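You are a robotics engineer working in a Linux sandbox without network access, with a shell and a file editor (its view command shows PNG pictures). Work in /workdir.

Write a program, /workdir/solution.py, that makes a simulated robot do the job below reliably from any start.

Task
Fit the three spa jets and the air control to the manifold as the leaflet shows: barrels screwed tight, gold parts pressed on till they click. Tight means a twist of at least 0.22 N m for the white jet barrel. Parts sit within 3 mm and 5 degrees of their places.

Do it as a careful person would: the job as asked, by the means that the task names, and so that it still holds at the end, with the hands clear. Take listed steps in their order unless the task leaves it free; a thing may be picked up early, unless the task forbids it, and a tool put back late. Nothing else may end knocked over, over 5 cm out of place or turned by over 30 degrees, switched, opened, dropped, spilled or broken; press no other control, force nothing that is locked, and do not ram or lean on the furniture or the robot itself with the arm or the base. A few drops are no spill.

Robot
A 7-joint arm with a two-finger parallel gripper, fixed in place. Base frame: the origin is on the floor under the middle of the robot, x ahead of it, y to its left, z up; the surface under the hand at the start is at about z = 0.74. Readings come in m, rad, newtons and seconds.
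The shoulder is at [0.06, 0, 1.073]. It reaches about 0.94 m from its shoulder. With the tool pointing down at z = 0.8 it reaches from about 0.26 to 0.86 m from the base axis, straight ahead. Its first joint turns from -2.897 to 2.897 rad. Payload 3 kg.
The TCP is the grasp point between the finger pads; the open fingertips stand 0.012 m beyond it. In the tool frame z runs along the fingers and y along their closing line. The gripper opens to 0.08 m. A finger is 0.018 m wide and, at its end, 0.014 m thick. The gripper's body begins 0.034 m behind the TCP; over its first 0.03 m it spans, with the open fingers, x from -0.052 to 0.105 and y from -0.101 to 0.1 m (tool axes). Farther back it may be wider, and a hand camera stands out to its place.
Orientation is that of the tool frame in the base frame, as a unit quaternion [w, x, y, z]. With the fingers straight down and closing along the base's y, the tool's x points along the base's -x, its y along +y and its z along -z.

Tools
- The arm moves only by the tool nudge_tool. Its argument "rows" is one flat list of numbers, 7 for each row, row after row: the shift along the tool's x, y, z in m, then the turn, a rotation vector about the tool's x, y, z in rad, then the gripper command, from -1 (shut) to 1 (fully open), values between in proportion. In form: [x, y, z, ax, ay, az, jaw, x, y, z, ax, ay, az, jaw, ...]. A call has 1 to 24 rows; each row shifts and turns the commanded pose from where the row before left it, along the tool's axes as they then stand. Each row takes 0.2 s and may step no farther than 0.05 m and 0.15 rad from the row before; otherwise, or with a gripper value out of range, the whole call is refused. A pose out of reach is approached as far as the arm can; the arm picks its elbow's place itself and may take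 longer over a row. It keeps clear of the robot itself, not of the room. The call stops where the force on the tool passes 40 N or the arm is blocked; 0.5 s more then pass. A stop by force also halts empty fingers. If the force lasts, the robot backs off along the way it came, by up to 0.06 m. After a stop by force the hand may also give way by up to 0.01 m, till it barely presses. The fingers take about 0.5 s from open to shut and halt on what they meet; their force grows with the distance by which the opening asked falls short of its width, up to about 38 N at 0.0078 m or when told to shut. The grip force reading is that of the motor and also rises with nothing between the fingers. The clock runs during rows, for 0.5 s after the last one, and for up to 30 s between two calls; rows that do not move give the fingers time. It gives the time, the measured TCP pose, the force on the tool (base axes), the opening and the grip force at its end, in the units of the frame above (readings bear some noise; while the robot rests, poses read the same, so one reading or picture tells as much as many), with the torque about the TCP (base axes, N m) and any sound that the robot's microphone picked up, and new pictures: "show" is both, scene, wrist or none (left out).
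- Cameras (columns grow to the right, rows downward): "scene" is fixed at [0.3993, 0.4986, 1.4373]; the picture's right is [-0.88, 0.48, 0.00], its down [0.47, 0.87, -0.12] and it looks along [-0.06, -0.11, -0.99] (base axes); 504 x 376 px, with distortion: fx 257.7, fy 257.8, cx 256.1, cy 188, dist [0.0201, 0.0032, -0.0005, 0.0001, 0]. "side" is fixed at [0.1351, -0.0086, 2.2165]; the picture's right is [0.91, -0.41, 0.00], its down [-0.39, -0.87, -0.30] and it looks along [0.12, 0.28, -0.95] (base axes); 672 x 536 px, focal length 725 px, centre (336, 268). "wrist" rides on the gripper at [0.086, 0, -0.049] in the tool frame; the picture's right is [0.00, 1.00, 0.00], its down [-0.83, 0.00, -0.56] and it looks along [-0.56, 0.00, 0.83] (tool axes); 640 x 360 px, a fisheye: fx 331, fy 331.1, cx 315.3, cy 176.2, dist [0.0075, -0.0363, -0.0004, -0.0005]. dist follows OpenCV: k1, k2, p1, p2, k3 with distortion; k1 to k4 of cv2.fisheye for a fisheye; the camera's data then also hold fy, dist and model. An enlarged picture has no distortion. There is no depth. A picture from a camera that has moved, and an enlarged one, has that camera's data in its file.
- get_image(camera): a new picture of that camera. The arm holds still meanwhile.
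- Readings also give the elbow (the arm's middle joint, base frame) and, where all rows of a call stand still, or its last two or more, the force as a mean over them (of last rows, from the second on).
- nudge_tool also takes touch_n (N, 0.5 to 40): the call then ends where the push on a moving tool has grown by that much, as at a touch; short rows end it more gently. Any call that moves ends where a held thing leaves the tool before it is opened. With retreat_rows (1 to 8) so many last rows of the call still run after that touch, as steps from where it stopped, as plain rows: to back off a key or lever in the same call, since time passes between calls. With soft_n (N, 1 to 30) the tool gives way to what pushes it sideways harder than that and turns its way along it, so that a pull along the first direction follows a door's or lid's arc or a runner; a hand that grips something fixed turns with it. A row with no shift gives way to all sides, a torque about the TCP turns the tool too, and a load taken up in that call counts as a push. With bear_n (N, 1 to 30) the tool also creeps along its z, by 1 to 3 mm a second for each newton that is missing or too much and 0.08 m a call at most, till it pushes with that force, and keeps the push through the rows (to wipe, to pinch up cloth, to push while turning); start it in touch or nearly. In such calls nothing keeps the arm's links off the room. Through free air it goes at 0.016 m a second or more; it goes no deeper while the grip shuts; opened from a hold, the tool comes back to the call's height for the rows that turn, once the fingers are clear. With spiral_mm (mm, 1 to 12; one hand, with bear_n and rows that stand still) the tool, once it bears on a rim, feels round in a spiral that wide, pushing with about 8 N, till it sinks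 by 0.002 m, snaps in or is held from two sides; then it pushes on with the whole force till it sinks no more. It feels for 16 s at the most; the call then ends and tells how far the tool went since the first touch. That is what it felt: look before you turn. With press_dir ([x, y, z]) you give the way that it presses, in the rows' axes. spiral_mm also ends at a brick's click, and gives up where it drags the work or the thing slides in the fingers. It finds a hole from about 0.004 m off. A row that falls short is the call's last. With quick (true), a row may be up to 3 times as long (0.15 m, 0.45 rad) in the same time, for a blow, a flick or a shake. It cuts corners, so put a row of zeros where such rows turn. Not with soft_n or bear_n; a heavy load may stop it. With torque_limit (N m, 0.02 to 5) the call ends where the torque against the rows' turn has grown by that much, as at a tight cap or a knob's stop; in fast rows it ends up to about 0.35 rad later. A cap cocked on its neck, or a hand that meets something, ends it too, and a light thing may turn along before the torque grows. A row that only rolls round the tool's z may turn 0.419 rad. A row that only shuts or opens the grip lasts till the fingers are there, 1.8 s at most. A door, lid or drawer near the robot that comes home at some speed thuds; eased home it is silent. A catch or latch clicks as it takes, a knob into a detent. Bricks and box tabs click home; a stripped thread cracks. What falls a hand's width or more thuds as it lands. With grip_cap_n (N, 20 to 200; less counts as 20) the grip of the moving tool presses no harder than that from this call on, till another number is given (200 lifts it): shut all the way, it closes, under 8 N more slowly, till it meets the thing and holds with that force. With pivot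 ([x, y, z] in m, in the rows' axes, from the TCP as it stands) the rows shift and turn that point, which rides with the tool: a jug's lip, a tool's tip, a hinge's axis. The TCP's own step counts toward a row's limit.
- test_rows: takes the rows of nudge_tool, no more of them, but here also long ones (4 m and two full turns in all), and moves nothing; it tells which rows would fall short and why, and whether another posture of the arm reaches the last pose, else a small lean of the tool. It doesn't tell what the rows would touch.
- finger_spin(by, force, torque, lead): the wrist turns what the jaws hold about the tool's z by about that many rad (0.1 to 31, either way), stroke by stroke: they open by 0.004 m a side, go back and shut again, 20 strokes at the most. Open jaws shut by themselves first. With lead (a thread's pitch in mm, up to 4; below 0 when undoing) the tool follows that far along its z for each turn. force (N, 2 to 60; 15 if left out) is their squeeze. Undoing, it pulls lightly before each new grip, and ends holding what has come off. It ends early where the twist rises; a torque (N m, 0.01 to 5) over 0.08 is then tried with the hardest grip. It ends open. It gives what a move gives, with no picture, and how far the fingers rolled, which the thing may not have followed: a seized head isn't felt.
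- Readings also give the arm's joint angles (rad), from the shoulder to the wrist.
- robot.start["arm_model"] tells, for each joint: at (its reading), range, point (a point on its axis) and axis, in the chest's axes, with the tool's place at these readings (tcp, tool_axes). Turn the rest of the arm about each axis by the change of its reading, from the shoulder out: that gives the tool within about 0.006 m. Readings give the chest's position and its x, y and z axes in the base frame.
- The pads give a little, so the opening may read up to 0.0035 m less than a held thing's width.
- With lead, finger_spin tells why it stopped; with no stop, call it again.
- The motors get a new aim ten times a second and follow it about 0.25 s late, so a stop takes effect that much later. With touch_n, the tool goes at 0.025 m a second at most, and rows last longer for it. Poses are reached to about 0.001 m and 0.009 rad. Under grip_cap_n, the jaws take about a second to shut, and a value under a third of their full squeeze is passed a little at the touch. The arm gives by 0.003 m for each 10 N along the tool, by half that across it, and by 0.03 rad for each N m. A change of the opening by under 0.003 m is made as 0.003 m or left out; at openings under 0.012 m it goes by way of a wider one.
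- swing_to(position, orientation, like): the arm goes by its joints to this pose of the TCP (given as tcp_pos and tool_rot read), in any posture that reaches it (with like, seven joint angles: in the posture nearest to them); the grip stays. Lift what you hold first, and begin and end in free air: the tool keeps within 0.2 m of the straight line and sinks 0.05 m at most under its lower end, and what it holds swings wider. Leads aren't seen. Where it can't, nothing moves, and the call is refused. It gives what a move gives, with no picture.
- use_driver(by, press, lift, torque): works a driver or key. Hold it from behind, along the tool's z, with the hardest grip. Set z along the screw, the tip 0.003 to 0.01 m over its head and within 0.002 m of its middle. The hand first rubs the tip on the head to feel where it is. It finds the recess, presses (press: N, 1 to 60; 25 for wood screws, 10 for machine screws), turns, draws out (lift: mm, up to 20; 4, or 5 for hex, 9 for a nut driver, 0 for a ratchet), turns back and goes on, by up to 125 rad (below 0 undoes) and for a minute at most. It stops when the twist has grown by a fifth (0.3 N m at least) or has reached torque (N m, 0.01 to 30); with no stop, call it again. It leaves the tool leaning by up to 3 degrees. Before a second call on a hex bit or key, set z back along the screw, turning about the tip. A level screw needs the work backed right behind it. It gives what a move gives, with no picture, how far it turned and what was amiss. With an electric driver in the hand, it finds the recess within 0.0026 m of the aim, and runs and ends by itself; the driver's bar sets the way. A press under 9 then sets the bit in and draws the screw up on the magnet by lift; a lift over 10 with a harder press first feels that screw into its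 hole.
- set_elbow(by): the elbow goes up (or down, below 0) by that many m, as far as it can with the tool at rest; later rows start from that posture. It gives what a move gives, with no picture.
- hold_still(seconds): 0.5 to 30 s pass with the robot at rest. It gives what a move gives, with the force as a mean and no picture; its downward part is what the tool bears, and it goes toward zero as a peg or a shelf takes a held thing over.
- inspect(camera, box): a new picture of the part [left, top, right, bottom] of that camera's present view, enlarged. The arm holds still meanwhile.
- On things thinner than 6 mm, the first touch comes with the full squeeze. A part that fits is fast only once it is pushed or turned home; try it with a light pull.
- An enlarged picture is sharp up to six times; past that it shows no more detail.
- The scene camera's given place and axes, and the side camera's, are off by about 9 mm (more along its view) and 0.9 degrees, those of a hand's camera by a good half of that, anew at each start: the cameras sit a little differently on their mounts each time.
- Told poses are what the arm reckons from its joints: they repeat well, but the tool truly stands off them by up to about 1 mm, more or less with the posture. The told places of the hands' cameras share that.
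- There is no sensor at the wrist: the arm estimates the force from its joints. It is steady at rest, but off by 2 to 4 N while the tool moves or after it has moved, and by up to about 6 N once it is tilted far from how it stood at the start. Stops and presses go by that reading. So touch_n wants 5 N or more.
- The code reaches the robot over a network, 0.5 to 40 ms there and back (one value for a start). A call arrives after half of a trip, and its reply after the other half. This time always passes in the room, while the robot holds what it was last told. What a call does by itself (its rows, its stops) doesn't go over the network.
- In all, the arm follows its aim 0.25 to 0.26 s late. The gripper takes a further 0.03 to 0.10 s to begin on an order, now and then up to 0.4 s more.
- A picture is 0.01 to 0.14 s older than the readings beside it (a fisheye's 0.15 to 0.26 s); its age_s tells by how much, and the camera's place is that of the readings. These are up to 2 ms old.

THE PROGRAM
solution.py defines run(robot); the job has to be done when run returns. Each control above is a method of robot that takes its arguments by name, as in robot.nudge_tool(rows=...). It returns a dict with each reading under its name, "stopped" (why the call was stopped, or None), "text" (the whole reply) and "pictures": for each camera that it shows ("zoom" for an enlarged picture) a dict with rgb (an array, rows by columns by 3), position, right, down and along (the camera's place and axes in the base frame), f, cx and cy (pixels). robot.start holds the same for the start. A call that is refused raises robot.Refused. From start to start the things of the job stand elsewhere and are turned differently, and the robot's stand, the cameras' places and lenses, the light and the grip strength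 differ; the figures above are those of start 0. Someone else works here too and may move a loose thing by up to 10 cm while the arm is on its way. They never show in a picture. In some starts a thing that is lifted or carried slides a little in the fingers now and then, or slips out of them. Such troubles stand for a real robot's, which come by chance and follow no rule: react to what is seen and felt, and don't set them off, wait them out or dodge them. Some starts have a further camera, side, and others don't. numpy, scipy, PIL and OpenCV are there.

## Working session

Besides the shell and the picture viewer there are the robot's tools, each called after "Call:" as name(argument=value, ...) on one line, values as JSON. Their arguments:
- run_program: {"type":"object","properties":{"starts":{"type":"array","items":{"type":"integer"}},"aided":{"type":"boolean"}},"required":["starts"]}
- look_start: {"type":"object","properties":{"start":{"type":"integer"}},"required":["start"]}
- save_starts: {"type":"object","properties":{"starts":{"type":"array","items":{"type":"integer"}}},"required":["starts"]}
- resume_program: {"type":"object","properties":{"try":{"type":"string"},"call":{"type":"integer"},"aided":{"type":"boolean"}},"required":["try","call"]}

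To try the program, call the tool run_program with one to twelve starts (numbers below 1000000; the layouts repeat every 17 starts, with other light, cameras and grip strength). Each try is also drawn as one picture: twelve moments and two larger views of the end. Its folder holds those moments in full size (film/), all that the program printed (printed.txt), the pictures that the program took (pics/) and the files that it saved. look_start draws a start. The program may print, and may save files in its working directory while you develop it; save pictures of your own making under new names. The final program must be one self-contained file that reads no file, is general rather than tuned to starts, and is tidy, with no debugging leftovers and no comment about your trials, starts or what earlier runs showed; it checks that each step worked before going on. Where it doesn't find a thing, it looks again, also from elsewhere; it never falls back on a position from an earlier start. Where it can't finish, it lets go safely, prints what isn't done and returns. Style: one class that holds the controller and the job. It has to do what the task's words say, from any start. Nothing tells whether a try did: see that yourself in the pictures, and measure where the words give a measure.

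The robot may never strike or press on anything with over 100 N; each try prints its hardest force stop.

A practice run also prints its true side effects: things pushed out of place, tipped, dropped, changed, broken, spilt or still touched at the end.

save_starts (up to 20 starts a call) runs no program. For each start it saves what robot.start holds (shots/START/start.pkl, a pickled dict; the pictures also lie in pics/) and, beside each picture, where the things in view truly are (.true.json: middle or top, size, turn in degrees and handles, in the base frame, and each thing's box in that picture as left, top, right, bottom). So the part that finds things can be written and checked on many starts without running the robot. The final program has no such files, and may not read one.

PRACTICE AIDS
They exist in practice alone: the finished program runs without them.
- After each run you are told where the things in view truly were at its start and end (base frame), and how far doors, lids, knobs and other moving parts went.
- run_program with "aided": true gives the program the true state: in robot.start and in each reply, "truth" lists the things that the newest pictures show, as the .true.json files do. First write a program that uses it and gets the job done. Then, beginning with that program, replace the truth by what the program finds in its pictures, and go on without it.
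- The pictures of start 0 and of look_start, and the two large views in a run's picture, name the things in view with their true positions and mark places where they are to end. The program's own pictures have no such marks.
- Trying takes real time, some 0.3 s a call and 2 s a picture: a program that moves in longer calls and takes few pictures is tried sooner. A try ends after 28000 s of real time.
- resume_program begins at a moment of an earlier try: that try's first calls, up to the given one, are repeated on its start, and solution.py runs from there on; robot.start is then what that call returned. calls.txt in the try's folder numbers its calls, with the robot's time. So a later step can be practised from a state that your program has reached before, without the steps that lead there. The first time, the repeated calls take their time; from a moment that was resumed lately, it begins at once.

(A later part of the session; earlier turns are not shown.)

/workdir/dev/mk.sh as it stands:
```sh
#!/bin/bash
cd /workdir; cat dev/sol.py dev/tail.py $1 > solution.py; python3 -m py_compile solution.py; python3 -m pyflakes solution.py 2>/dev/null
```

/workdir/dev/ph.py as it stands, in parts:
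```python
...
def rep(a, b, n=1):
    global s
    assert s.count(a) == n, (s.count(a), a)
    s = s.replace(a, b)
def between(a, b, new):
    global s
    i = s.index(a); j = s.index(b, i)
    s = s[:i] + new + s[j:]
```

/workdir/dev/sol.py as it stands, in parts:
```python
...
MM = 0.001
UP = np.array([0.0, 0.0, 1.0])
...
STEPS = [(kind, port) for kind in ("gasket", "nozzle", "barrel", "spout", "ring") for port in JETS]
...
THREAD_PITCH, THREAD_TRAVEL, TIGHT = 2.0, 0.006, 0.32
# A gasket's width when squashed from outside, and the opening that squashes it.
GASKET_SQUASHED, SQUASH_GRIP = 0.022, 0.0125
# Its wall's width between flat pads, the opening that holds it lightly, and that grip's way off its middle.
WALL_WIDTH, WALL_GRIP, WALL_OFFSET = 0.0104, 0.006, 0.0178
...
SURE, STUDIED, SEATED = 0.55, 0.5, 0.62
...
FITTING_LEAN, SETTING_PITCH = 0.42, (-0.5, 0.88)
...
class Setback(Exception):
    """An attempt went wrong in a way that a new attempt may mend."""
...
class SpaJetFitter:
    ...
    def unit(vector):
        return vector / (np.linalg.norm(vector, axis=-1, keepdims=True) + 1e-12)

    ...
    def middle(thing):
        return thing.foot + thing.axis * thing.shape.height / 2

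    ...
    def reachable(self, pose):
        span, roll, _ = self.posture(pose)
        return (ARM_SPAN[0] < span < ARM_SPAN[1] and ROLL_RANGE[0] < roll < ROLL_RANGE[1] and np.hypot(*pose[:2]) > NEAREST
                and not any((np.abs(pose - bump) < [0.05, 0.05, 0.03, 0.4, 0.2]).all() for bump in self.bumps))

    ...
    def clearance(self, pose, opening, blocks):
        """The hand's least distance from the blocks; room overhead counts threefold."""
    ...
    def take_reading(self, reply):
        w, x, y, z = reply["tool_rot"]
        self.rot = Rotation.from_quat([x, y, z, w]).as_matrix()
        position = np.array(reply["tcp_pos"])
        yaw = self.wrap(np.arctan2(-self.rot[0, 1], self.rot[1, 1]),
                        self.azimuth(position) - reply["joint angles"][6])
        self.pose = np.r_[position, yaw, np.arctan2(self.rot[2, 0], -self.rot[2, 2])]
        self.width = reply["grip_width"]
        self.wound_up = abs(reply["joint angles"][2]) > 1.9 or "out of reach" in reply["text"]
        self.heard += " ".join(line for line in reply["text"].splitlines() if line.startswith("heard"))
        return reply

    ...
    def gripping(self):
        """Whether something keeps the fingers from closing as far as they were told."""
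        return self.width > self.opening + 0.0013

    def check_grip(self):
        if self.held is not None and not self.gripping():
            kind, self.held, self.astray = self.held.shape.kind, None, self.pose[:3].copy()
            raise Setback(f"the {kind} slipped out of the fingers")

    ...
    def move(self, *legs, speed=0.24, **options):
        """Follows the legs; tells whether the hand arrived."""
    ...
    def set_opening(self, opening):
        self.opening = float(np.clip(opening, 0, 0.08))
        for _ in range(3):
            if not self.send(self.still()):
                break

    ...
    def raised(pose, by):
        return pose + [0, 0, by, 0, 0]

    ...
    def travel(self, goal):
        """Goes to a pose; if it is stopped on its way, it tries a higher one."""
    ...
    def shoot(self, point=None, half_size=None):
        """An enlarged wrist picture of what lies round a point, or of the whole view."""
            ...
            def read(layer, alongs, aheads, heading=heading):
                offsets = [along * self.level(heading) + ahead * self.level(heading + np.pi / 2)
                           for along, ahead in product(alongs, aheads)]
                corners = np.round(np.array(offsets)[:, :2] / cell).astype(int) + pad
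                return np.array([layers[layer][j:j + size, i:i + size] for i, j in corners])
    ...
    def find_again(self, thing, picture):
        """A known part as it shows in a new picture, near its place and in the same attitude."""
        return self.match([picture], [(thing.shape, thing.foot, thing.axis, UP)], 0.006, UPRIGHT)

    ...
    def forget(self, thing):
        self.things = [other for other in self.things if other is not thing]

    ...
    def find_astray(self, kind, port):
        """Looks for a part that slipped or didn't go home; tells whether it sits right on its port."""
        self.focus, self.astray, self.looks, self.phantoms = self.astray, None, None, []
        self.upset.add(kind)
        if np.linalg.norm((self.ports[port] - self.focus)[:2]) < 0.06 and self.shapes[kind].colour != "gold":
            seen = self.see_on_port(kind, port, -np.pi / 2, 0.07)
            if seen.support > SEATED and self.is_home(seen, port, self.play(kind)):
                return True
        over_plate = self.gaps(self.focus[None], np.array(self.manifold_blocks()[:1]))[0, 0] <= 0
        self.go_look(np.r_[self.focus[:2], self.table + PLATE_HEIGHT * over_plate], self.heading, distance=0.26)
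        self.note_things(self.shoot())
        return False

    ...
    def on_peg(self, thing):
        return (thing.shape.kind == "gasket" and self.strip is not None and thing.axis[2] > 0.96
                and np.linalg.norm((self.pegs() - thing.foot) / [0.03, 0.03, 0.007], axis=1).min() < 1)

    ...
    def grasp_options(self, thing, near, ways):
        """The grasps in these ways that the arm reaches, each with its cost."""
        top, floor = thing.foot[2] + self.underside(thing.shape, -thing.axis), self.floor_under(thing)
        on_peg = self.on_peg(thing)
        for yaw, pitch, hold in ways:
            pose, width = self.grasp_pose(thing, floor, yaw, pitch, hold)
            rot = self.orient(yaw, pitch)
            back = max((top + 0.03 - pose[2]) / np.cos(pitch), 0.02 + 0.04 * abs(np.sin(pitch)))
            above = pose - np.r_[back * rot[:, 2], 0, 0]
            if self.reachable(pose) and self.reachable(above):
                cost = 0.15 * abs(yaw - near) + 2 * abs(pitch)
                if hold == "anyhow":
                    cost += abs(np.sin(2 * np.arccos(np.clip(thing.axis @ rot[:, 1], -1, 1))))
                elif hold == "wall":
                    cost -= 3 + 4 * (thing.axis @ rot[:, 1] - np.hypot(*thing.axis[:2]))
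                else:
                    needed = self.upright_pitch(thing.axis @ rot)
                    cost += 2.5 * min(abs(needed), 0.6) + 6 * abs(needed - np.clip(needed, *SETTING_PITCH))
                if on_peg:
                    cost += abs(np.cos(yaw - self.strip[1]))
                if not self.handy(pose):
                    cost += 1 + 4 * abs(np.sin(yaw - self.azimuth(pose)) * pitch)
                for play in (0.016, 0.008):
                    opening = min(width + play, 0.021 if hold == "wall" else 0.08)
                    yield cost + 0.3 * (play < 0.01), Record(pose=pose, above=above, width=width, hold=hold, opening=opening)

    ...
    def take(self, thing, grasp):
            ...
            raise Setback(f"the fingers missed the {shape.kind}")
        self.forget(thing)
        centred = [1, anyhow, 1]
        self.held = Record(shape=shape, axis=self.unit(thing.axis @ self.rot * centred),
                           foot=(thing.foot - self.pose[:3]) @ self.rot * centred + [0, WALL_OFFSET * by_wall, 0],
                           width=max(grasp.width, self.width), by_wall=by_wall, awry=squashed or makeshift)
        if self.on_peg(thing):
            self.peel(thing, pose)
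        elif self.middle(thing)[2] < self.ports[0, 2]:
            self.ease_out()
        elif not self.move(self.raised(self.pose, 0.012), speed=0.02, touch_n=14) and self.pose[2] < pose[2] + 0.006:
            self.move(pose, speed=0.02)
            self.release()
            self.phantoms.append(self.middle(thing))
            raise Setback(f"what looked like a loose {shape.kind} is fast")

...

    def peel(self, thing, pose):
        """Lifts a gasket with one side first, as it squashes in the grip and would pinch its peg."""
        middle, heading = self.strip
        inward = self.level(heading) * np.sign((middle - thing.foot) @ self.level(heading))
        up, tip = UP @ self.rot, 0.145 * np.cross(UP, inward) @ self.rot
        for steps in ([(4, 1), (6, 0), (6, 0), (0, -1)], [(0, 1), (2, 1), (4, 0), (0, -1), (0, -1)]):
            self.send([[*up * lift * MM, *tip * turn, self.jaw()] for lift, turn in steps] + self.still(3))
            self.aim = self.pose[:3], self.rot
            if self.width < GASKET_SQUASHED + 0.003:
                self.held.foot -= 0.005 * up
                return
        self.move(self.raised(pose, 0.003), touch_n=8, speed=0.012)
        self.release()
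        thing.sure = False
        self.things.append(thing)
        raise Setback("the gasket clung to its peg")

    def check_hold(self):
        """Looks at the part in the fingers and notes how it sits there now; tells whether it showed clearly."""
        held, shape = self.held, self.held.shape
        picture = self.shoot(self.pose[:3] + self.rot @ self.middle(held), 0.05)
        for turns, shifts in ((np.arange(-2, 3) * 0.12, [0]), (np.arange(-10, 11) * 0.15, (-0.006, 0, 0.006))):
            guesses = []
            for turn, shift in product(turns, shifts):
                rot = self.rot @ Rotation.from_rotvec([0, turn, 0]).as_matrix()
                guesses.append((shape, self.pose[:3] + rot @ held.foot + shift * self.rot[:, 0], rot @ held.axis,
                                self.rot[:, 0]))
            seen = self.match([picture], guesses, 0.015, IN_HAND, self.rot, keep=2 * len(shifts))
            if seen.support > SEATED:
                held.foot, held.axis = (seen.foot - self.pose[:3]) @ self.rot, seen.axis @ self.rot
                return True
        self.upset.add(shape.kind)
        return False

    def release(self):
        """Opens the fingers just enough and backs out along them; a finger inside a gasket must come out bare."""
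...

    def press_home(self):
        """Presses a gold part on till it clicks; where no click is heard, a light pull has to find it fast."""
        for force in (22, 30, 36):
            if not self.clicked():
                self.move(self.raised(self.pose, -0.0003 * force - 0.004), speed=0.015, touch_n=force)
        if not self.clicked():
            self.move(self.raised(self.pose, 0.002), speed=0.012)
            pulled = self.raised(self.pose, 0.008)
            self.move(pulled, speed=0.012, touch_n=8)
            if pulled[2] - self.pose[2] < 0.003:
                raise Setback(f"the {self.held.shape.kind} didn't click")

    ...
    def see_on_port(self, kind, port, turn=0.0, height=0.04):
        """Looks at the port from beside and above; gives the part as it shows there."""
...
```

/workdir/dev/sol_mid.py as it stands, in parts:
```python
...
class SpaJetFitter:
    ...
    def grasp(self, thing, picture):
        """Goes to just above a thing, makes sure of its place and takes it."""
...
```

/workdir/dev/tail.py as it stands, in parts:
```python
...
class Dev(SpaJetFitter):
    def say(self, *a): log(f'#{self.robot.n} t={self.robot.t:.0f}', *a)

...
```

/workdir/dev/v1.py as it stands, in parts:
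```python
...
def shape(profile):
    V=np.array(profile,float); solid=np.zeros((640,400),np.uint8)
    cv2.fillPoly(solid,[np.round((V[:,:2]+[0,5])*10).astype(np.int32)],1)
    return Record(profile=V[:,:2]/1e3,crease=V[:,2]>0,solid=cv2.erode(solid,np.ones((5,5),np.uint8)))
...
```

```bash
cd /workdir; grep -h -E "TRIAL|not seated" runs/054_*/log.txt | sed 's/ \+/ /g' | cut -c7-300
```

```text
c2=38 v=0.012 45.70:46.0/0.3 stops 0 | w 46.0 gf 0.1 tilt 2 hand [-0.7 -0.2 0.5] | w 36.3 gf 1.2 tilt 0 hand [-0.7 -0.2 9.4] | w 43.3 gf 24.8 tilt 6 hand [ 0. 0.4 10. ] #36
c2=38 v=0.07 45.70:45.6/1.1 stops 0 | w 45.6 gf 1.0 tilt 2 hand [-0.3 0.5 4.1] | w 37.8 gf 0.6 tilt 1 hand [-0.3 0.5 9.1] | w 37.8 gf 1.3 tilt 4 hand [-0.9 -0.2 10.1] #49
c2=32 v=0.012 45.70:46.0/0.1 45.55:46.0/0.0 45.40:46.0/0.0 45.25:45.2/1.3 stops 0 | w 45.2 gf 0.9 tilt 1 hand [-1.5 -0.2 3.3] | w 32.0 gf 1.6 tilt 0 hand [-1.9 -0.5 9.3] | w 32.0 gf 2.2 tilt 0 hand [-2.2 -0.1 8.8] #68
ated [0.2, 0.465, 0.762] 8
c2=32 v=0.07 45.70:46.0/0.8 stops 0 | w 46.0 gf 0.3 tilt 1 hand [-0.3 0.5 1.5] | w 32.4 gf 2.3 tilt 1 hand [-0.3 0.6 7.5] | w 32.4 gf 1.9 tilt 1 hand [-0.5 -0.3 8.2] #87
c2=42 v=0.012 45.70:46.0/2.9 45.80:46.0/0.7 stops 0 | w 46.0 gf 0.5 tilt 4 hand [-1.3 -0.2 0.3] | w 41.3 gf 1.4 tilt 4 hand [-1.3 -0.3 7.2] | w 41.0 gf 0.0 tilt 38 hand [ 11.8 -19.5 11.3] #102
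ated [0.268, 0.519, 0.76] 28
c2=42 v=0.07 45.70:46.0/0.1 45.55:45.6/1.9 stops 0 | w 45.2 gf 1.0 tilt 1 hand [ 0.2 -0.4 2.9] | w 41.3 gf 0.5 tilt 1 hand [ 0.2 -0.3 10.8] | w 41.3 gf 0.0 tilt 28 hand [ 2.9 12.4 34.2] #124
ated [0.325, 0.556, 0.761] 28
c2=42 v=0.07 45.70:46.0/0.1 45.55:46.0/0.1 45.40:45.7/2.4 stops 1 | w 45.2 gf 1.1 tilt 0 hand [0.1 0.5 5. ] | w 41.5 gf 0.1 tilt 1 hand [ 0.1 0.5 11. ] | w 41.5 gf 0.0 tilt 19 hand [12.4 13.1 35.7] #43
ated [0.585, -0.148, 0.762] 19
c2=38 v=0.012 45.70:45.7/1.4 stops 0 | w 45.5 gf 0.5 tilt 2 hand [-0.3 0.8 6.5] | w 36.2 gf 1.0 tilt 0 hand [ 0.2 -0. 8.4] | w 36.5 gf 0.7 tilt 44 hand [ -8.5 -11.9 8.5] #61
ated [0.523, -0.098, 0.761] 28
c2=38 v=0.07 45.70:45.7/2.3 45.80:46.0/0.3 stops 0 | w 46.0 gf 0.5 tilt 0 hand [-0.4 0.6 0.9] | w 38.2 gf 0.9 tilt 1 hand [-0.4 0.7 8.8] | w 38.0 gf 0.1 tilt 3 hand [-0.2 0.1 10.2] #82
c2=32 v=0.012 45.70:45.7/2.0 45.80:45.7/0.6 stops 0 | w 45.7 gf 0.4 tilt 1 hand [-0.2 0.4 0.4] | w 32.5 gf 2.1 tilt 0 hand [-0.1 -0. 9.4] | w 32.5 gf 2.2 tilt 0 hand [-0.2 0.6 9.4] #97
c2=32 v=0.07 45.70:45.7/1.0 stops 0 | w 45.5 gf 0.3 tilt 3 hand [-1. 0.5 5.6] | w 32.3 gf 2.1 tilt 0 hand [-1. 0.5 8.7] | w 32.3 gf 1.8 tilt 0 hand [-1.2 0.2 8.5] #110
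c2=42 v=0.012 45.70:45.7/1.0 stops 0 | w 45.5 gf 1.0 tilt 5 hand [-0.9 -0.2 0.2] | w 42.8 gf 5.0 tilt 5 hand [-0.2 0.4 9.2] | w 41.5 gf 0.1 tilt 28 hand [ 2.3 7.2 33. ] #124
c2=42 v=0.07 45.70:45.9/0.2 45.55:45.9/0.1 45.40:45.9/0.3 stops 0 | w 45.9 gf 0.5 tilt 1 hand [-1.6 -0.9 0.1] | w 42.2 gf 0.1 tilt 5 hand [-0.7 -2.1 13.1] | #38
c2=38 v=0.012 45.70:46.2/0.0 45.55:45.2/0.5 stops 0 | w 45.2 gf 0.7 tilt 1 hand [-0.6 -0.2 0.3] | w 38.6 gf 0.3 tilt 8 hand [-0.7 -2.4 12.1] | w 38.6 gf 0.0 tilt 16 hand [-0.9 -2.9 13.3] #52
ated [0.313, 0.491, 0.762] 16
c2=38 v=0.07 45.70:45.9/0.6 stops 0 | w 45.9 gf 0.4 tilt 0 hand [-1.1 -0.1 0.5] | w 42.6 gf 28.1 tilt 3 hand [-0.8 -1.4 9.5] | w 38.0 gf 0.0 tilt 10 hand [-18.8 7.3 34.9] #71
ated [0.368, 0.549, 0.762] 10
c2=32 v=0.012 45.70:45.9/0.1 45.55:45.9/0.1 45.40:45.9/0.1 45.25:44.9/0.0 45.10:44.9/0.0 44.95:44.9/0.0 44.80:44.9/0.0 44.65:44.9/0.0 stops 0 | w 49.8 gf 0.1 tilt 0 hand [-4.1 1.7 14.2] | w 31.7 gf 0.1 tilt 29 hand [-4.1 11.7 13.1] | #102
ated [0.406, 0.613, 0.761] 29
c2=42 v=0.012 45.70:46.0/0.3 stops 0 | w 46.0 gf 0.5 tilt 0 hand [-0.2 0. 2.1] | w 40.3 gf 0.5 tilt 1 hand [-0.2 0. 10. ] | w 43.2 gf 0.1 tilt 0 hand [-0.8 -0.4 14.7] #36
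c2=42 v=0.07 45.70:46.2/0.1 45.55:45.8/1.8 stops 0 | w 45.3 gf 0.7 tilt 1 hand [ 0. -0. 3.2] | w 41.9 gf 5.1 tilt 1 hand [ 0.1 0.1 11.1] | w 43.0 gf 0.1 tilt 12 hand [-18.1 5.8 33.5] #51
ated [0.107, 0.527, 0.762] 12
c2=38 v=0.012 45.70:46.0/0.1 45.55:45.5/1.3 stops 0 | w 45.3 gf 0.5 tilt 1 hand [-0.2 -0. 2.5] | w 29.4 gf 3.1 tilt 0 hand [-0.1 -0.1 9.8] | w 38.4 gf 0.1 tilt 29 hand [-3.1 11.1 14.3] #71
ated [0.147, 0.581, 0.761] 29
c2=38 v=0.07 45.70:46.0/2.5 45.80:46.0/0.3 stops 0 | w 46.0 gf 0.5 tilt 0 hand [-0.5 0.3 2. ] | w 38.2 gf 1.4 tilt 1 hand [-0.6 0.2 10. ] | w 38.6 gf 3.7 tilt 4 hand [ 0.6 -0. 10.3] #91
c2=32 v=0.012 45.70:45.8/1.8 45.80:46.0/0.1 45.65:46.0/0.1 45.50:46.0/0.1 45.35:44.9/28.6 45.45:46.0/0.0 45.30:45.8/2.2 stops 0 | w 45.1 gf 0.6 tilt 1 hand [-0.2 0.2 2.1] | w 31.1 gf 2.5 tilt 0 hand [-0.2 0.2 9.2] | w 31.1 gf 2.6 tilt 0 hand [-0.4 0.3 8.5] #119
c2=32 v=0.07 45.70:45.8/1.5 45.80:45.8/0.1 45.65:45.8/0.0 45.50:45.8/0.0 45.35:45.8/0.1 45.20:45.8/2.9 stops 1 | w 45.1 gf 0.7 tilt 1 hand [-0.7 0. 7.5] | w 30.4 gf 3.1 tilt 0 hand [-0.8 0. 9.6] | w 30.4 gf 2.7 tilt 0 hand [-1.1 -0.6 9.6] #144
c2=42 v=0.012 45.70:45.8/1.2 stops 0 | w 45.5 gf 0.5 tilt 2 hand [-0. 0.1 2.1] | w 42.8 gf 0.1 tilt 0 hand [-0.9 0.6 15. ] | #155
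c2=38 v=0.012 45.70:46.2/0.1 45.55:45.9/2.1 45.65:45.9/0.5 stops 0 | w 45.9 gf 0.4 tilt 0 hand [-0. 0.1 0.9] | w 36.2 gf 1.1 tilt 0 hand [-0.1 -0. 8.8] | w 36.2 gf 0.8 tilt 1 hand [-0.4 0.4 8.9] #39
c2=38 v=0.07 45.70:45.9/2.1 45.80:45.9/0.2 45.65:45.9/0.3 stops 0 | w 45.9 gf 0.1 tilt 1 hand [-0.3 0.2 0.5] | w 36.5 gf 1.7 tilt 1 hand [-0.3 0.2 8.4] | w 36.2 gf 0.9 tilt 1 hand [-0.6 0.3 7.7] #56
c2=32 v=0.012 45.70:45.9/0.0 45.55:45.9/0.1 45.40:45.9/2.7 45.50:45.9/0.1 45.35:45.9/2.8 stops 1 | w 45.1 gf 1.1 tilt 1 hand [-0.3 0.1 2.8] | w 30.2 gf 3.3 tilt 0 hand [-0.3 0.1 9.8] | w 30.2 gf 3.0 tilt 0 hand [ 0.7 -0.6 9.3] #79
c2=32 v=0.07 45.70:45.9/1.6 45.80:45.9/0.1 45.65:45.9/0.1 45.50:45.9/0.0 45.35:45.9/0.1 45.20:45.6/2.6 stops 1 | w 44.8 gf 0.2 tilt 0 hand [-0. -0.3 15.4] | w 31.9 gf 0.0 tilt 0 hand [-0. -0.2 15.4] | #102
c2=42 v=0.012 45.70:45.9/0.3 stops 0 | w 45.9 gf 0.2 tilt 1 hand [-0.8 -0.2 0.7] | w 42.4 gf 0.4 tilt 5 hand [-0.1 1.2 12.7] | #116
c2=42 v=0.07 45.70:45.9/1.7 45.80:45.9/0.3 stops 0 | w 45.9 gf 0.1 tilt 0 hand [-0.1 0.2 1.1] | w 40.2 gf 0.1 tilt 8 hand [-0.7 2.3 12.1] | w 43.2 gf 0.0 tilt 10 hand [-0.9 2.9 12.7] #130
ated [0.23, 0.701, 0.762] 10
c2=38 v=0.012 45.70:46.2/0.0 45.55:45.9/2.9 45.65:45.9/0.3 stops 0 | w 45.9 gf 0.6 tilt 0 hand [-0.2 0.1 1.1] | w 36.2 gf 1.6 tilt 0 hand [-0.3 0.2 9. ] | w 37.8 gf 0.1 tilt 29 hand [ 1.7 -8.6 14.2] #152
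ated [0.319, 0.719, 0.761] 29
```

```bash
cd /workdir; sed -n 985,1032p dev/sol.py; cat dev/ph.py; grep -n "awry\|SQUASH\|by_wall" dev/sol.py
```

```text
    def find_again(self, thing, picture):
        """A known part as it shows in a new picture, near its place and in the same attitude."""
        return self.match([picture], [(thing.shape, thing.foot, thing.axis, UP)], 0.006, UPRIGHT)

    def note_things(self, picture):
        """Brings the list of loose parts, and the gasket strip's place, up to date with a picture."""
        blobs, grid, clear = self.blobs(picture)
        eye, found = self.camera(picture)[0], []
        for blob in blobs:
            if blob.colour == "brown" and 0.2 < blob.length < 0.25 and blob.breadth < 0.085:
                self.strip = eye + (blob.point - eye) * (eye[2] - self.table - STRIP_HEIGHT) / (eye[2] - blob.point[2]), blob.heading
        for blob in blobs:
            shapes = [self.shapes[kind] for kind in PARTS if PARTS[kind][0] == blob.colour]
            if not shapes or blob.length > 0.12:
                continue
            floor = self.ports[0, 2] if blob.on_plate else self.table
            if blob.colour == "black" and self.strip is not None:
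                floor += PEG_HEIGHT * (np.linalg.norm((self.pegs() - blob.point)[:, :2], axis=1).min() < 0.025)
            guesses = []
            for shape in shapes:
                centre = eye + (blob.point - eye) * (eye[2] - floor - shape.height / 2) / (eye[2] - blob.point[2])
                guesses.append((shape, centre - UP * shape.height / 2, UP, UP))
            thing = self.match([picture], guesses, 0.018, UPRIGHT, keep=2)
            thing.sure = thing.support > SURE
            if not thing.sure:
                thing.shape, thing.foot = min(guesses, key=lambda guess: abs(2.1 * guess[0].radius - blob.length))[:2]
            if thing.sure or all(np.linalg.norm(self.middle(thing) - place) > 0.02 for place in self.phantoms):
                found.append(thing)
        kept = []
        for thing in self.things:
            centre = self.middle(thing)
            spot = eye + (centre - eye) * (eye[2] - grid[0, 0, 2]) / (eye[2] - centre[2])
            column, row = np.round((spot - grid[0, 0])[:2] / (1.5 * MM)).astype(int)
            twins = [new for new in found if np.linalg.norm((self.middle(new) - centre)[:2]) < 0.022]
            in_sight = min(row, column) >= 0 and max(row, column) < len(grid) and clear[row, column]
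            if any(new.sure for new in twins):
                continue
            if thing.sure and (not in_sight or self.find_again(thing, picture).support > SURE):
                found = [new for new in found if all(new is not twin for twin in twins)]
                kept.append(thing)
            elif not twins and not in_sight:
                kept.append(thing)
        for thing in sorted(found, key=lambda new: -new.support):
            if all(np.linalg.norm((self.middle(thing) - self.middle(other))[:2])
                   > max(0.022, other.sure * (other.shape.radius + 0.007)) for other in kept):
                kept.append(thing)
        self.things = kept

s = open('sol.py').read()
def rep(a, b, n=1):
    global s
    assert s.count(a) == n, (s.count(a), a)
    s = s.replace(a, b)
def between(a, b, new):
    global s
    i = s.index(a); j = s.index(b, i)
    s = s[:i] + new + s[j:]
62:GASKET_SQUASHED, SQUASH_GRIP = 0.022, 0.0125
1389:        shape, by_wall, anyhow = thing.shape, grasp.hold == "wall", grasp.hold == "anyhow"
1398:        squashed = shape.kind == "gasket" and grasp.width > GASKET_SQUASHED
1399:        makeshift = anyhow or by_wall and thing.axis[2] < 0.995
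1400:        self.set_opening(SQUASH_GRIP if squashed else WALL_GRIP if by_wall and thing.axis[2] > 0.95 else 0)
1401:        least = (GASKET_SQUASHED if squashed else grasp.width) - 0.005
1410:                           foot=(thing.foot - self.pose[:3]) @ self.rot * centred + [0, WALL_OFFSET * by_wall, 0],
1411:                           width=max(grasp.width, self.width), by_wall=by_wall, awry=squashed or makeshift)
1441:            if self.width < GASKET_SQUASHED + 0.003:
1472:        if held.by_wall:
1537:            known = not held.awry and self.check_hold()
1543:        self.move(pose if held.awry else self.raised(pose, -MM), speed=0.012, touch_n=8)
1575:            if (not held.awry and abs(pose[4]) < FITTING_LEAN and foot[2] < lowest and self.reachable(pose)
```

```bash
cd /workdir/dev; python3 - <<'EOF'
exec(open('ph.py').read())
rep('''# A gasket's width when squashed from outside, and the opening that squashes it.
''','''# The opening at which the pads about touch a gasket from outside, and the least grip force that tells a touch.
LIGHT_GRIP, TOUCH_FORCE = 0.0457, 0.3
# A gasket's width when squashed from outside, and the opening that squashes it.
''')
rep('''        self.width = reply["grip_width"]
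''','''        self.width, self.squeeze = reply["grip_width"], reply["gripper_force"]
''')
rep('''    def check_grip(self):
        if self.held is not None and not self.gripping():
''','''    def check_grip(self):
        """Notices a slip; that of a gasket held from outside doesn't show in the opening, only in pictures."""
        if self.held is not None and not self.held.soft and not self.gripping():
''')
rep('''        on_peg = self.on_peg(thing)
        for yaw''','''        for yaw''')
rep('''                if on_peg:
                    cost += abs(np.cos(yaw - self.strip[1]))
''','')
between('''        squashed = shape.kind == "gasket" and grasp.width > GASKET_SQUASHED''','''        elif self.middle(thing)[2] < self.ports[0, 2]:''','''        soft = shape.kind == "gasket" and grasp.width > GASKET_SQUASHED
        light = soft and not anyhow and self.on_peg(thing)
        makeshift = anyhow or by_wall and thing.axis[2] < 0.995
        if light:
            gripped = self.grip_lightly()
        else:
            self.set_opening(SQUASH_GRIP if soft else WALL_GRIP if by_wall and thing.axis[2] > 0.95 else 0)
            least = (GASKET_SQUASHED if soft else grasp.width) - 0.005
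            gripped = self.gripping() and (makeshift or least < self.width < grasp.width + 0.0015)
        if not gripped:
            self.set_opening(grasp.opening)
            self.move(above, speed=0.05)
            self.upset.add(shape.kind)
            raise Setback(f"the fingers missed the {shape.kind}")
        self.forget(thing)
        centred = [1, anyhow, 1]
        self.held = Record(shape=shape, axis=self.unit(thing.axis @ self.rot * centred),
                           foot=(thing.foot - self.pose[:3]) @ self.rot * centred + [0, WALL_OFFSET * by_wall, 0],
                           width=max(grasp.width, self.width), by_wall=by_wall, soft=soft,
                           awry=makeshift or soft and not light)
        if light:
            self.lift_off_peg(thing, pose)
''')
between('''    def peel(self, thing, pose):''','''    def check_hold(self):''','''    def grip_lightly(self):
        """Finds an opening at which the pads just touch the gasket: in a firm grip it would squash and pinch its peg."""
        opening = LIGHT_GRIP
        for attempt in range(10):
            self.set_opening(opening)
            if TOUCH_FORCE <= self.squeeze < 1.5 + 0.5 * attempt:
                return True
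            opening += 0.1 * MM if self.squeeze >= TOUCH_FORCE else -0.15 * MM * (1 + attempt // 4)
            self.set_opening(opening + 0.0045)
        return False

    def lift_off_peg(self, thing, pose):
        """Lifts the lightly held gasket and makes sure that its peg is bare."""
        any(self.move(self.raised(pose, 0.025), speed=0.04) for _ in range(3))
        if self.find_again(thing, self.shoot(self.middle(thing), 0.045)).support > SURE:
            self.release()
            self.things.append(thing)
            raise Setback("the gasket stayed on its peg")

''')
rep('''            if (not held.awry and abs(pose[4]) < FITTING_LEAN and foot[2] < lowest and self.reachable(pose)
                    and self.clearance(pose, held.width + 0.009, blocks) > 0.004):''','''            if (not held.awry and not held.soft and abs(pose[4]) < FITTING_LEAN and foot[2] < lowest
                    and self.reachable(pose) and self.clearance(pose, held.width + 0.009, blocks) > 0.004):''')
rep('''!= "gold":
            seen = self.see_on_port(kind, port, -np.pi / 2, 0.07)''','''!= "gold":
            if kind == "gasket":
                self.strip_down(port)
            seen = self.see_on_port(kind, port, -np.pi / 2, 0.07)''')
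rep('''    def press_home(self):''','''    def strip_down(self, port):
        """Runs the fingertips down both sides of a port, which takes a jammed gasket along."""
        self.opening = 2 * self.shapes["port"].radius + 0.004
        pose = np.r_[self.ports[port] + 0.017 * UP, self.heading, 0]
        self.travel(self.raised(pose, 0.04))
        self.move(pose, touch_n=10)

    def press_home(self):''')
s = s.replace('strip_down', 'push_gasket_down')
open('sol.py','w').write(s)
EOF
cat > g5.py <<'EOF'


STEPS[:] = STEPS[:3]
_gl = Dev.grip_lightly
def gl(self):
    n = self.robot.n; ok = _gl(self); self.say('LIGHT', ok, (self.robot.n - n + 1) // 2, f'c {self.opening * 1e3:.2f} w {self.width * 1e3:.1f} gf {self.squeeze}'); return ok
Dev.grip_lightly = gl
EOF
cd ..; dev/mk.sh dev/g5.py
```

```text
(no output)
```

Call:
run_program(starts=[34,38,44,13,16,2,7,9], aided=true)

```text
start 34: the program ran to its end; ended at 814 s after 443 calls; force stops 1, the hardest at 40 N; side effects: none; picture: runs/055_start34/film.png
truly, at the start (base frame, m): black gasket middle [0.207, 0.348, 0.76], turned -15.0 degrees; blue nozzle middle [0.062, 0.459, 0.754], turned -35.0 degrees; silver ball spout middle [0.665, 0.045, 0.756], turned -129.0 degrees; black gasket middle [0.228, 0.425, 0.76], turned -15.0 degrees; blue nozzle middle [0.431, 0.459, 0.754], turned -23.0 degrees; silver ball spout middle [0.631, -0.072, 0.756], turned -118.0 degrees; black gasket middle [0.248, 0.503, 0.76], turned -15.0 degrees; blue nozzle middle [0.305, 0.612, 0.754], turned 34.0 degrees; silver ball spout middle [0.547, 0.434, 0.756], turned -144.0 degrees; red air spool middle [0.773, 0.301, 0.76], turned 47.0 degrees; white jet barrel middle [0.097, 0.676, 0.763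], turned -88.0 degrees; gold face ring middle [0.354, 0.234, 0.752], turned 128.0 degrees; white jet barrel middle [0.003, 0.575, 0.763], turned -66.0 degrees; gold face ring middle [0.467, 0.166, 0.752], turned -51.0 degrees; white jet barrel middle [0.152, 0.759, 0.763], turned -80.0 degrees; gold face ring middle [0.783, 0.158, 0.752], turned 145.0 degrees
truly, at the end (base frame, m): black gasket middle [0.599, 0.277, 0.742], turned 0.0 degrees; blue nozzle middle [0.062, 0.459, 0.754], turned -35.0 degrees; silver ball spout middle [0.665, 0.045, 0.756], turned -129.0 degrees; black gasket middle [0.45, 0.321, 0.804], turned 134.0 degrees; blue nozzle middle [0.431, 0.459, 0.754], turned -23.0 degrees; silver ball spout middle [0.631, -0.072, 0.756], turned -118.0 degrees; black gasket middle [0.154, 0.558, 0.742], turned 53.0 degrees; blue nozzle middle [0.305, 0.612, 0.754], turned 34.0 degrees; silver ball spout middle [0.547, 0.434, 0.756], turned -144.0 degrees; red air spool middle [0.773, 0.301, 0.76], turned 47.0 degrees; white jet barrel middle [0.097, 0.676, 0.763], turned -88.0 degrees; gold face ring middle [0.354, 0.234, 0.752], turned 128.0 degrees; white jet barrel middle [0.003, 0.575, 0.763], turned -66.0 degrees; gold face ring middle [0.467, 0.166, 0.752], turned -51.0 degrees; white jet barrel middle [0.152, 0.759, 0.763], turned -80.0 degrees; gold face ring middle [0.783, 0.158, 0.752], turned 145.0 degrees
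The gasket for port 2: the gasket had shifted in the fingers.
The gasket for port 2: the gasket had shifted in the fingers.
The gasket for port 2: the gasket slipped out of the fingers.
The gasket for port 2: the fingers met something on their way to the gasket.
The gasket for port 2: the gasket is no longer where it was.
The gasket for port 2: the gasket is no longer where it was.
The gasket for port 2: the gasket had shifted in the fingers.
The gasket for port 2: the gasket had shifted in the fingers.
The gasket for port 3: the gasket had shifted in the fingers.
The gasket for port 3: the gasket had shifted in the fingers.
The gasket for port 3: the gasket had shifted in the fingers.
The gasket for port 3: the gasket had shifted in the fingers.
The gasket for port 3: the fingers met something on their way to the gasket.
The gasket for port 3: the gasket doesn't sit right.
The gasket for port 3: the gasket slipped out of the fingers.
The gasket for port 3: the fingers met something on their way to the gasket.
The gasket for port 3: the fingers met something on their way to the gasket.
The gasket for port 3: the gasket had shifted in the fingers.
The gasket for port 3: the fingers met something on their way to the gasket.
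The gasket for port 3: the fingers met something on their way to the gasket.
Stopping, as the gasket couldn't be fitted. Not done: the gasket on port 3, the gasket on port 4.

start 38: the program ran to its end; ended at 265 s after 188 calls; force stops 0; side effects: none; picture: runs/055_start38/film.png
truly, at the start (base frame, m): black gasket middle [0.149, 0.538, 0.76], turned -42.0 degrees; blue nozzle middle [0.37, 0.588, 0.754], turned 64.0 degrees; silver ball spout middle [0.521, 0.127, 0.756], turned -97.0 degrees; black gasket middle [0.203, 0.598, 0.76], turned -42.0 degrees; blue nozzle middle [-0.109, 0.615, 0.754], turned 30.0 degrees; silver ball spout middle [0.606, 0.242, 0.756], turned 76.0 degrees; black gasket middle [0.257, 0.657, 0.76], turned -42.0 degrees; blue nozzle middle [0.108, 0.809, 0.754], turned -163.0 degrees; silver ball spout middle [0.741, 0.229, 0.756], turned 26.0 degrees; red air spool middle [0.536, 0.278, 0.76], turned -4.0 degrees; white jet barrel middle [-0.047, 0.653, 0.763], turned -25.0 degrees; gold face ring middle [0.414, 0.465, 0.752], turned 105.0 degrees; white jet barrel middle [0.077, 0.747, 0.763], turned -30.0 degrees; gold face ring middle [0.393, 0.247, 0.752], turned -90.0 degrees; white jet barrel middle [0.024, 0.572, 0.763], turned 179.0 degrees; gold face ring middle [0.656, 0.33, 0.752], turned -88.0 degrees
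truly, at the end (base frame, m): black gasket middle [0.321, 0.45, 0.804], turned 140.0 degrees; blue nozzle middle [0.37, 0.588, 0.754], turned 64.0 degrees; silver ball spout middle [0.521, 0.127, 0.756], turned -97.0 degrees; black gasket middle [0.38, 0.392, 0.804], turned -40.0 degrees; blue nozzle middle [-0.109, 0.615, 0.754], turned 30.0 degrees; silver ball spout middle [0.606, 0.242, 0.756], turned 76.0 degrees; black gasket middle [0.263, 0.507, 0.804], turned -11.0 degrees; blue nozzle middle [0.108, 0.809, 0.754], turned -163.0 degrees; silver ball spout middle [0.741, 0.229, 0.756], turned 26.0 degrees; red air spool middle [0.536, 0.278, 0.76], turned -4.0 degrees; white jet barrel middle [-0.047, 0.653, 0.763], turned -25.0 degrees; gold face ring middle [0.414, 0.465, 0.752], turned 105.0 degrees; white jet barrel middle [0.077, 0.747, 0.763], turned -30.0 degrees; gold face ring middle [0.393, 0.247, 0.752], turned -90.0 degrees; white jet barrel middle [0.024, 0.572, 0.763], turned 179.0 degrees; gold face ring middle [0.656, 0.33, 0.752], turned -88.0 degrees
The gasket for port 2: the gasket stayed on its peg.
The gasket for port 2: the gasket doesn't sit right.
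All parts are fitted.

start 44: the program ran to its end; ended at 235 s after 145 calls; force stops 0; side effects: none; picture: runs/055_start44/film.png
truly, at the start (base frame, m): black gasket middle [0.46, -0.041, 0.76], turned -131.0 degrees; blue nozzle middle [0.544, 0.038, 0.754], turned -44.0 degrees; silver ball spout middle [0.3, -0.213, 0.756], turned -35.0 degrees; black gasket middle [0.52, -0.093, 0.76], turned -131.0 degrees; blue nozzle middle [0.535, 0.099, 0.754], turned 178.0 degrees; silver ball spout middle [0.096, -0.38, 0.756], turned 57.0 degrees; black gasket middle [0.58, -0.146, 0.76], turned -131.0 degrees; blue nozzle middle [0.688, -0.085, 0.754], turned 93.0 degrees; silver ball spout middle [-0.031, -0.633, 0.756], turned 171.0 degrees; red air spool middle [0.189, -0.614, 0.76], turned 161.0 degrees; white jet barrel middle [0.792, -0.001, 0.763], turned -7.0 degrees; gold face ring middle [0.188, -0.452, 0.752], turned -6.0 degrees; white jet barrel middle [0.397, -0.158, 0.763], turned 98.0 degrees; gold face ring middle [0.326, -0.628, 0.752], turned -128.0 degrees; white jet barrel middle [0.639, 0.072, 0.763], turned 75.0 degrees; gold face ring middle [0.088, -0.698, 0.752], turned -12.0 degrees
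truly, at the end (base frame, m): black gasket middle [0.472, -0.228, 0.804], turned -129.0 degrees; blue nozzle middle [0.544, 0.038, 0.754], turned -44.0 degrees; silver ball spout middle [0.3, -0.213, 0.756], turned -35.0 degrees; black gasket middle [0.357, -0.344, 0.804], turned -159.0 degrees; blue nozzle middle [0.535, 0.099, 0.754], turned 178.0 degrees; silver ball spout middle [0.096, -0.38, 0.756], turned 57.0 degrees; black gasket middle [0.415, -0.286, 0.804], turned 29.0 degrees; blue nozzle middle [0.688, -0.085, 0.754], turned 93.0 degrees; silver ball spout middle [-0.031, -0.633, 0.756], turned 171.0 degrees; red air spool middle [0.189, -0.614, 0.76], turned 161.0 degrees; white jet barrel middle [0.792, -0.001, 0.763], turned -7.0 degrees; gold face ring middle [0.188, -0.452, 0.752], turned -6.0 degrees; white jet barrel middle [0.397, -0.158, 0.763], turned 98.0 degrees; gold face ring middle [0.326, -0.628, 0.752], turned -128.0 degrees; white jet barrel middle [0.639, 0.072, 0.763], turned 75.0 degrees; gold face ring middle [0.088, -0.698, 0.752], turned -12.0 degrees
The gasket for port 3: the gasket is no longer where it was.
All parts are fitted.

start 13: the program ran to its end; ended at 490 s after 302 calls; force stops 1, the hardest at 40 N; side effects: none; picture: runs/055_start13/film.png
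truly, at the start (base frame, m): black gasket middle [0.313, 0.488, 0.76], turned -40.0 degrees; blue nozzle middle [0.363, 0.213, 0.754], turned 20.0 degrees; silver ball spout middle [0.697, 0.263, 0.756], turned 101.0 degrees; black gasket middle [0.364, 0.549, 0.76], turned -40.0 degrees; blue nozzle middle [0.326, 0.282, 0.754], turned 156.0 degrees; silver ball spout middle [0.695, 0.336, 0.756], turned -80.0 degrees; black gasket middle [0.416, 0.61, 0.76], turned -40.0 degrees; blue nozzle middle [0.197, 0.534, 0.754], turned 139.0 degrees; silver ball spout middle [0.774, 0.065, 0.756], turned 160.0 degrees; red air spool middle [0.491, 0.13, 0.76], turned 37.0 degrees; white jet barrel middle [0.222, 0.627, 0.763], turned 161.0 degrees; gold face ring middle [0.814, 0.361, 0.752], turned -97.0 degrees; white jet barrel middle [0.152, 0.694, 0.763], turned -116.0 degrees; gold face ring middle [0.604, 0.035, 0.752], turned -169.0 degrees; white jet barrel middle [0.258, 0.354, 0.763], turned 137.0 degrees; gold face ring middle [0.828, 0.113, 0.752], turned -17.0 degrees
truly, at the end (base frame, m): black gasket middle [0.52, 0.321, 0.804], turned -91.0 degrees; blue nozzle middle [0.363, 0.213, 0.754], turned 20.0 degrees; silver ball spout middle [0.697, 0.263, 0.756], turned 101.0 degrees; black gasket middle [0.405, 0.437, 0.804], turned -29.0 degrees; blue nozzle middle [0.326, 0.282, 0.754], turned 156.0 degrees; silver ball spout middle [0.695, 0.336, 0.756], turned -80.0 degrees; black gasket middle [0.463, 0.378, 0.804], turned -88.0 degrees; blue nozzle middle [0.197, 0.534, 0.754], turned 139.0 degrees; silver ball spout middle [0.774, 0.065, 0.756], turned 160.0 degrees; red air spool middle [0.491, 0.13, 0.76], turned 37.0 degrees; white jet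 barrel middle [0.222, 0.627, 0.763], turned 161.0 degrees; gold face ring middle [0.814, 0.361, 0.752], turned -97.0 degrees; white jet barrel middle [0.152, 0.694, 0.763], turned -116.0 degrees; gold face ring middle [0.604, 0.035, 0.752], turned -169.0 degrees; white jet barrel middle [0.258, 0.354, 0.763], turned 137.0 degrees; gold face ring middle [0.828, 0.113, 0.752], turned -17.0 degrees
The gasket for port 2: the gasket had shifted in the fingers.
The gasket for port 2: the gasket slipped out of the fingers.
The gasket for port 2: the gasket had shifted in the fingers.
The gasket for port 3: the gasket had shifted in the fingers.
The gasket for port 3: the gasket had shifted in the fingers.
The gasket for port 3: the gasket is no longer where it was.
The gasket for port 3: the fingers missed the gasket.
The gasket for port 3: the fingers missed the gasket.
All parts are fitted.

start 16: the program ran to its end; ended at 218 s after 137 calls; force stops 0; side effects: none; picture: runs/055_start16/film.png
truly, at the start (base frame, m): black gasket middle [0.106, 0.525, 0.76], turned -32.0 degrees; blue nozzle middle [0.063, 0.686, 0.754], turned -21.0 degrees; silver ball spout middle [0.307, 0.361, 0.756], turned 68.0 degrees; black gasket middle [0.148, 0.592, 0.76], turned -32.0 degrees; blue nozzle middle [0.148, 0.398, 0.754], turned -60.0 degrees; silver ball spout middle [0.353, 0.217, 0.756], turned -130.0 degrees; black gasket middle [0.191, 0.66, 0.76], turned -32.0 degrees; blue nozzle middle [-0.099, 0.679, 0.754], turned 48.0 degrees; silver ball spout middle [0.442, 0.188, 0.756], turned 82.0 degrees; red air spool middle [0.328, 0.268, 0.76], turned 94.0 degrees; white jet barrel middle [0.011, 0.62, 0.763], turned 154.0 degrees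; gold face ring middle [0.577, 0.291, 0.752], turned 163.0 degrees; white jet barrel middle [0.184, 0.463, 0.763], turned 28.0 degrees; gold face ring middle [0.652, 0.162, 0.752], turned -75.0 degrees; white jet barrel middle [0.097, 0.795, 0.763], turned 98.0 degrees; gold face ring middle [0.627, 0.019, 0.752], turned -109.0 degrees
truly, at the end (base frame, m): black gasket middle [0.378, 0.392, 0.804], turned 160.0 degrees; blue nozzle middle [0.063, 0.686, 0.754], turned -21.0 degrees; silver ball spout middle [0.307, 0.361, 0.756], turned 68.0 degrees; black gasket middle [0.321, 0.45, 0.804], turned 158.0 degrees; blue nozzle middle [0.148, 0.398, 0.754], turned -60.0 degrees; silver ball spout middle [0.353, 0.217, 0.756], turned -130.0 degrees; black gasket middle [0.264, 0.507, 0.804], turned 10.0 degrees; blue nozzle middle [-0.099, 0.679, 0.754], turned 48.0 degrees; silver ball spout middle [0.442, 0.188, 0.756], turned 82.0 degrees; red air spool middle [0.328, 0.268, 0.76], turned 94.0 degrees; white jet barrel middle [0.011, 0.62, 0.763], turned 154.0 degrees; gold face ring middle [0.577, 0.291, 0.752], turned 163.0 degrees; white jet barrel middle [0.184, 0.463, 0.763], turned 28.0 degrees; gold face ring middle [0.652, 0.162, 0.752], turned -75.0 degrees; white jet barrel middle [0.097, 0.795, 0.763], turned 98.0 degrees; gold face ring middle [0.627, 0.019, 0.752], turned -109.0 degrees
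All parts are fitted.

start 2: the program ran to its end; ended at 210 s after 129 calls; force stops 0; side effects: none; picture: runs/055_start2/film.png
truly, at the start (base frame, m): black gasket middle [0.218, 0.488, 0.76], turned -46.0 degrees; blue nozzle middle [0.272, 0.4, 0.754], turned 146.0 degrees; silver ball spout middle [0.668, 0.0, 0.756], turned -32.0 degrees; black gasket middle [0.275, 0.544, 0.76], turned -46.0 degrees; blue nozzle middle [0.388, 0.502, 0.754], turned -66.0 degrees; silver ball spout middle [0.621, 0.285, 0.756], turned -159.0 degrees; black gasket middle [0.332, 0.6, 0.76], turned -46.0 degrees; blue nozzle middle [0.127, 0.368, 0.754], turned 70.0 degrees; silver ball spout middle [0.426, 0.454, 0.756], turned -127.0 degrees; red air spool middle [0.702, 0.29, 0.76], turned 14.0 degrees; white jet barrel middle [0.294, 0.734, 0.763], turned 74.0 degrees; gold face ring middle [0.506, 0.065, 0.752], turned 56.0 degrees; white jet barrel middle [0.306, 0.248, 0.763], turned -92.0 degrees; gold face ring middle [0.749, 0.07, 0.752], turned -16.0 degrees; white jet barrel middle [0.094, 0.553, 0.763], turned 67.0 degrees; gold face ring middle [0.48, 0.392, 0.752], turned -153.0 degrees
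truly, at the end (base frame, m): black gasket middle [0.392, 0.378, 0.804], turned -33.0 degrees; blue nozzle middle [0.272, 0.4, 0.754], turned 146.0 degrees; silver ball spout middle [0.668, 0.0, 0.756], turned -32.0 degrees; black gasket middle [0.449, 0.322, 0.804], turned -70.0 degrees; blue nozzle middle [0.388, 0.502, 0.754], turned -66.0 degrees; silver ball spout middle [0.621, 0.285, 0.756], turned -159.0 degrees; black gasket middle [0.334, 0.438, 0.804], turned -104.0 degrees; blue nozzle middle [0.127, 0.368, 0.754], turned 70.0 degrees; silver ball spout middle [0.426, 0.454, 0.756], turned -127.0 degrees; red air spool middle [0.702, 0.29, 0.76], turned 14.0 degrees; white jet barrel middle [0.294, 0.734, 0.763], turned 74.0 degrees; gold face ring middle [0.506, 0.065, 0.752], turned 56.0 degrees; white jet barrel middle [0.306, 0.248, 0.763], turned -92.0 degrees; gold face ring middle [0.749, 0.07, 0.752], turned -16.0 degrees; white jet barrel middle [0.094, 0.553, 0.763], turned 67.0 degrees; gold face ring middle [0.48, 0.392, 0.752], turned -153.0 degrees
All parts are fitted.

start 7: the program ran to its end; ended at 229 s after 141 calls; force stops 0; side effects: none; picture: runs/055_start7/film.png
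truly, at the start (base frame, m): black gasket middle [0.575, -0.127, 0.76], turned -132.0 degrees; blue nozzle middle [0.36, -0.135, 0.754], turned 26.0 degrees; silver ball spout middle [0.259, -0.361, 0.756], turned -19.0 degrees; black gasket middle [0.635, -0.181, 0.76], turned -132.0 degrees; blue nozzle middle [0.505, -0.069, 0.754], turned -51.0 degrees; silver ball spout middle [0.451, -0.366, 0.756], turned -70.0 degrees; black gasket middle [0.694, -0.234, 0.76], turned -132.0 degrees; blue nozzle middle [0.538, -0.319, 0.754], turned 121.0 degrees; silver ball spout middle [0.35, -0.447, 0.756], turned 88.0 degrees; red air spool middle [0.079, -0.555, 0.76], turned -169.0 degrees; white jet barrel middle [0.411, -0.181, 0.763], turned 72.0 degrees; gold face ring middle [0.048, -0.486, 0.752], turned -146.0 degrees; white jet barrel middle [0.665, -0.039, 0.763], turned 10.0 degrees; gold face ring middle [0.176, -0.327, 0.752], turned 135.0 degrees; white jet barrel middle [0.849, -0.152, 0.763], turned 100.0 degrees; gold face ring middle [0.146, -0.698, 0.752], turned -162.0 degrees
truly, at the end (base frame, m): black gasket middle [0.356, -0.344, 0.804], turned -111.0 degrees; blue nozzle middle [0.36, -0.135, 0.754], turned 26.0 degrees; silver ball spout middle [0.259, -0.361, 0.756], turned -19.0 degrees; black gasket middle [0.414, -0.286, 0.804], turned -130.0 degrees; blue nozzle middle [0.505, -0.069, 0.754], turned -51.0 degrees; silver ball spout middle [0.451, -0.366, 0.756], turned -70.0 degrees; black gasket middle [0.472, -0.228, 0.804], turned -129.0 degrees; blue nozzle middle [0.538, -0.319, 0.754], turned 121.0 degrees; silver ball spout middle [0.35, -0.447, 0.756], turned 88.0 degrees; red air spool middle [0.079, -0.555, 0.76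], turned -169.0 degrees; white jet barrel middle [0.411, -0.181, 0.763], turned 72.0 degrees; gold face ring middle [0.048, -0.486, 0.752], turned -146.0 degrees; white jet barrel middle [0.665, -0.039, 0.763], turned 10.0 degrees; gold face ring middle [0.176, -0.327, 0.752], turned 135.0 degrees; white jet barrel middle [0.849, -0.152, 0.763], turned 100.0 degrees; gold face ring middle [0.146, -0.698, 0.752], turned -162.0 degrees
All parts are fitted.

start 9: the program ran to its end; ended at 280 s after 187 calls; force stops 0; side effects: none; picture: runs/055_start9/film.png
truly, at the start (base frame, m): black gasket middle [0.171, 0.558, 0.76], turned -60.0 degrees; blue nozzle middle [0.122, 0.481, 0.754], turned 61.0 degrees; silver ball spout middle [0.299, 0.233, 0.756], turned -104.0 degrees; black gasket middle [0.24, 0.599, 0.76], turned -60.0 degrees; blue nozzle middle [0.224, 0.285, 0.754], turned 9.0 degrees; silver ball spout middle [0.744, 0.037, 0.756], turned -155.0 degrees; black gasket middle [0.31, 0.639, 0.76], turned -60.0 degrees; blue nozzle middle [0.47, 0.424, 0.754], turned 17.0 degrees; silver ball spout middle [0.569, 0.29, 0.756], turned 61.0 degrees; red air spool middle [0.423, 0.081, 0.76], turned -93.0 degrees; white jet barrel middle [0.152, 0.339, 0.763], turned -108.0 degrees; gold face ring middle [0.62, 0.014, 0.752], turned 62.0 degrees; white jet barrel middle [0.02, 0.635, 0.763], turned 137.0 degrees; gold face ring middle [0.624, 0.181, 0.752], turned 22.0 degrees; white jet barrel middle [0.281, 0.812, 0.763], turned 137.0 degrees; gold face ring middle [0.446, 0.19, 0.752], turned -173.0 degrees
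truly, at the end (base frame, m): black gasket middle [0.299, 0.472, 0.804], turned -60.0 degrees; blue nozzle middle [0.122, 0.481, 0.754], turned 61.0 degrees; silver ball spout middle [0.299, 0.233, 0.756], turned -104.0 degrees; black gasket middle [0.414, 0.357, 0.804], turned -69.0 degrees; blue nozzle middle [0.224, 0.285, 0.754], turned 9.0 degrees; silver ball spout middle [0.744, 0.037, 0.756], turned -155.0 degrees; black gasket middle [0.356, 0.415, 0.804], turned -80.0 degrees; blue nozzle middle [0.47, 0.424, 0.754], turned 17.0 degrees; silver ball spout middle [0.569, 0.29, 0.756], turned 61.0 degrees; red air spool middle [0.423, 0.081, 0.76], turned -93.0 degrees; white jet barrel middle [0.152, 0.339, 0.763], turned -108.0 degrees; gold face ring middle [0.62, 0.014, 0.752], turned 62.0 degrees; white jet barrel middle [0.02, 0.635, 0.763], turned 137.0 degrees; gold face ring middle [0.624, 0.181, 0.752], turned 22.0 degrees; white jet barrel middle [0.281, 0.812, 0.763], turned 137.0 degrees; gold face ring middle [0.446, 0.19, 0.752], turned -173.0 degrees
All parts are fitted.
```

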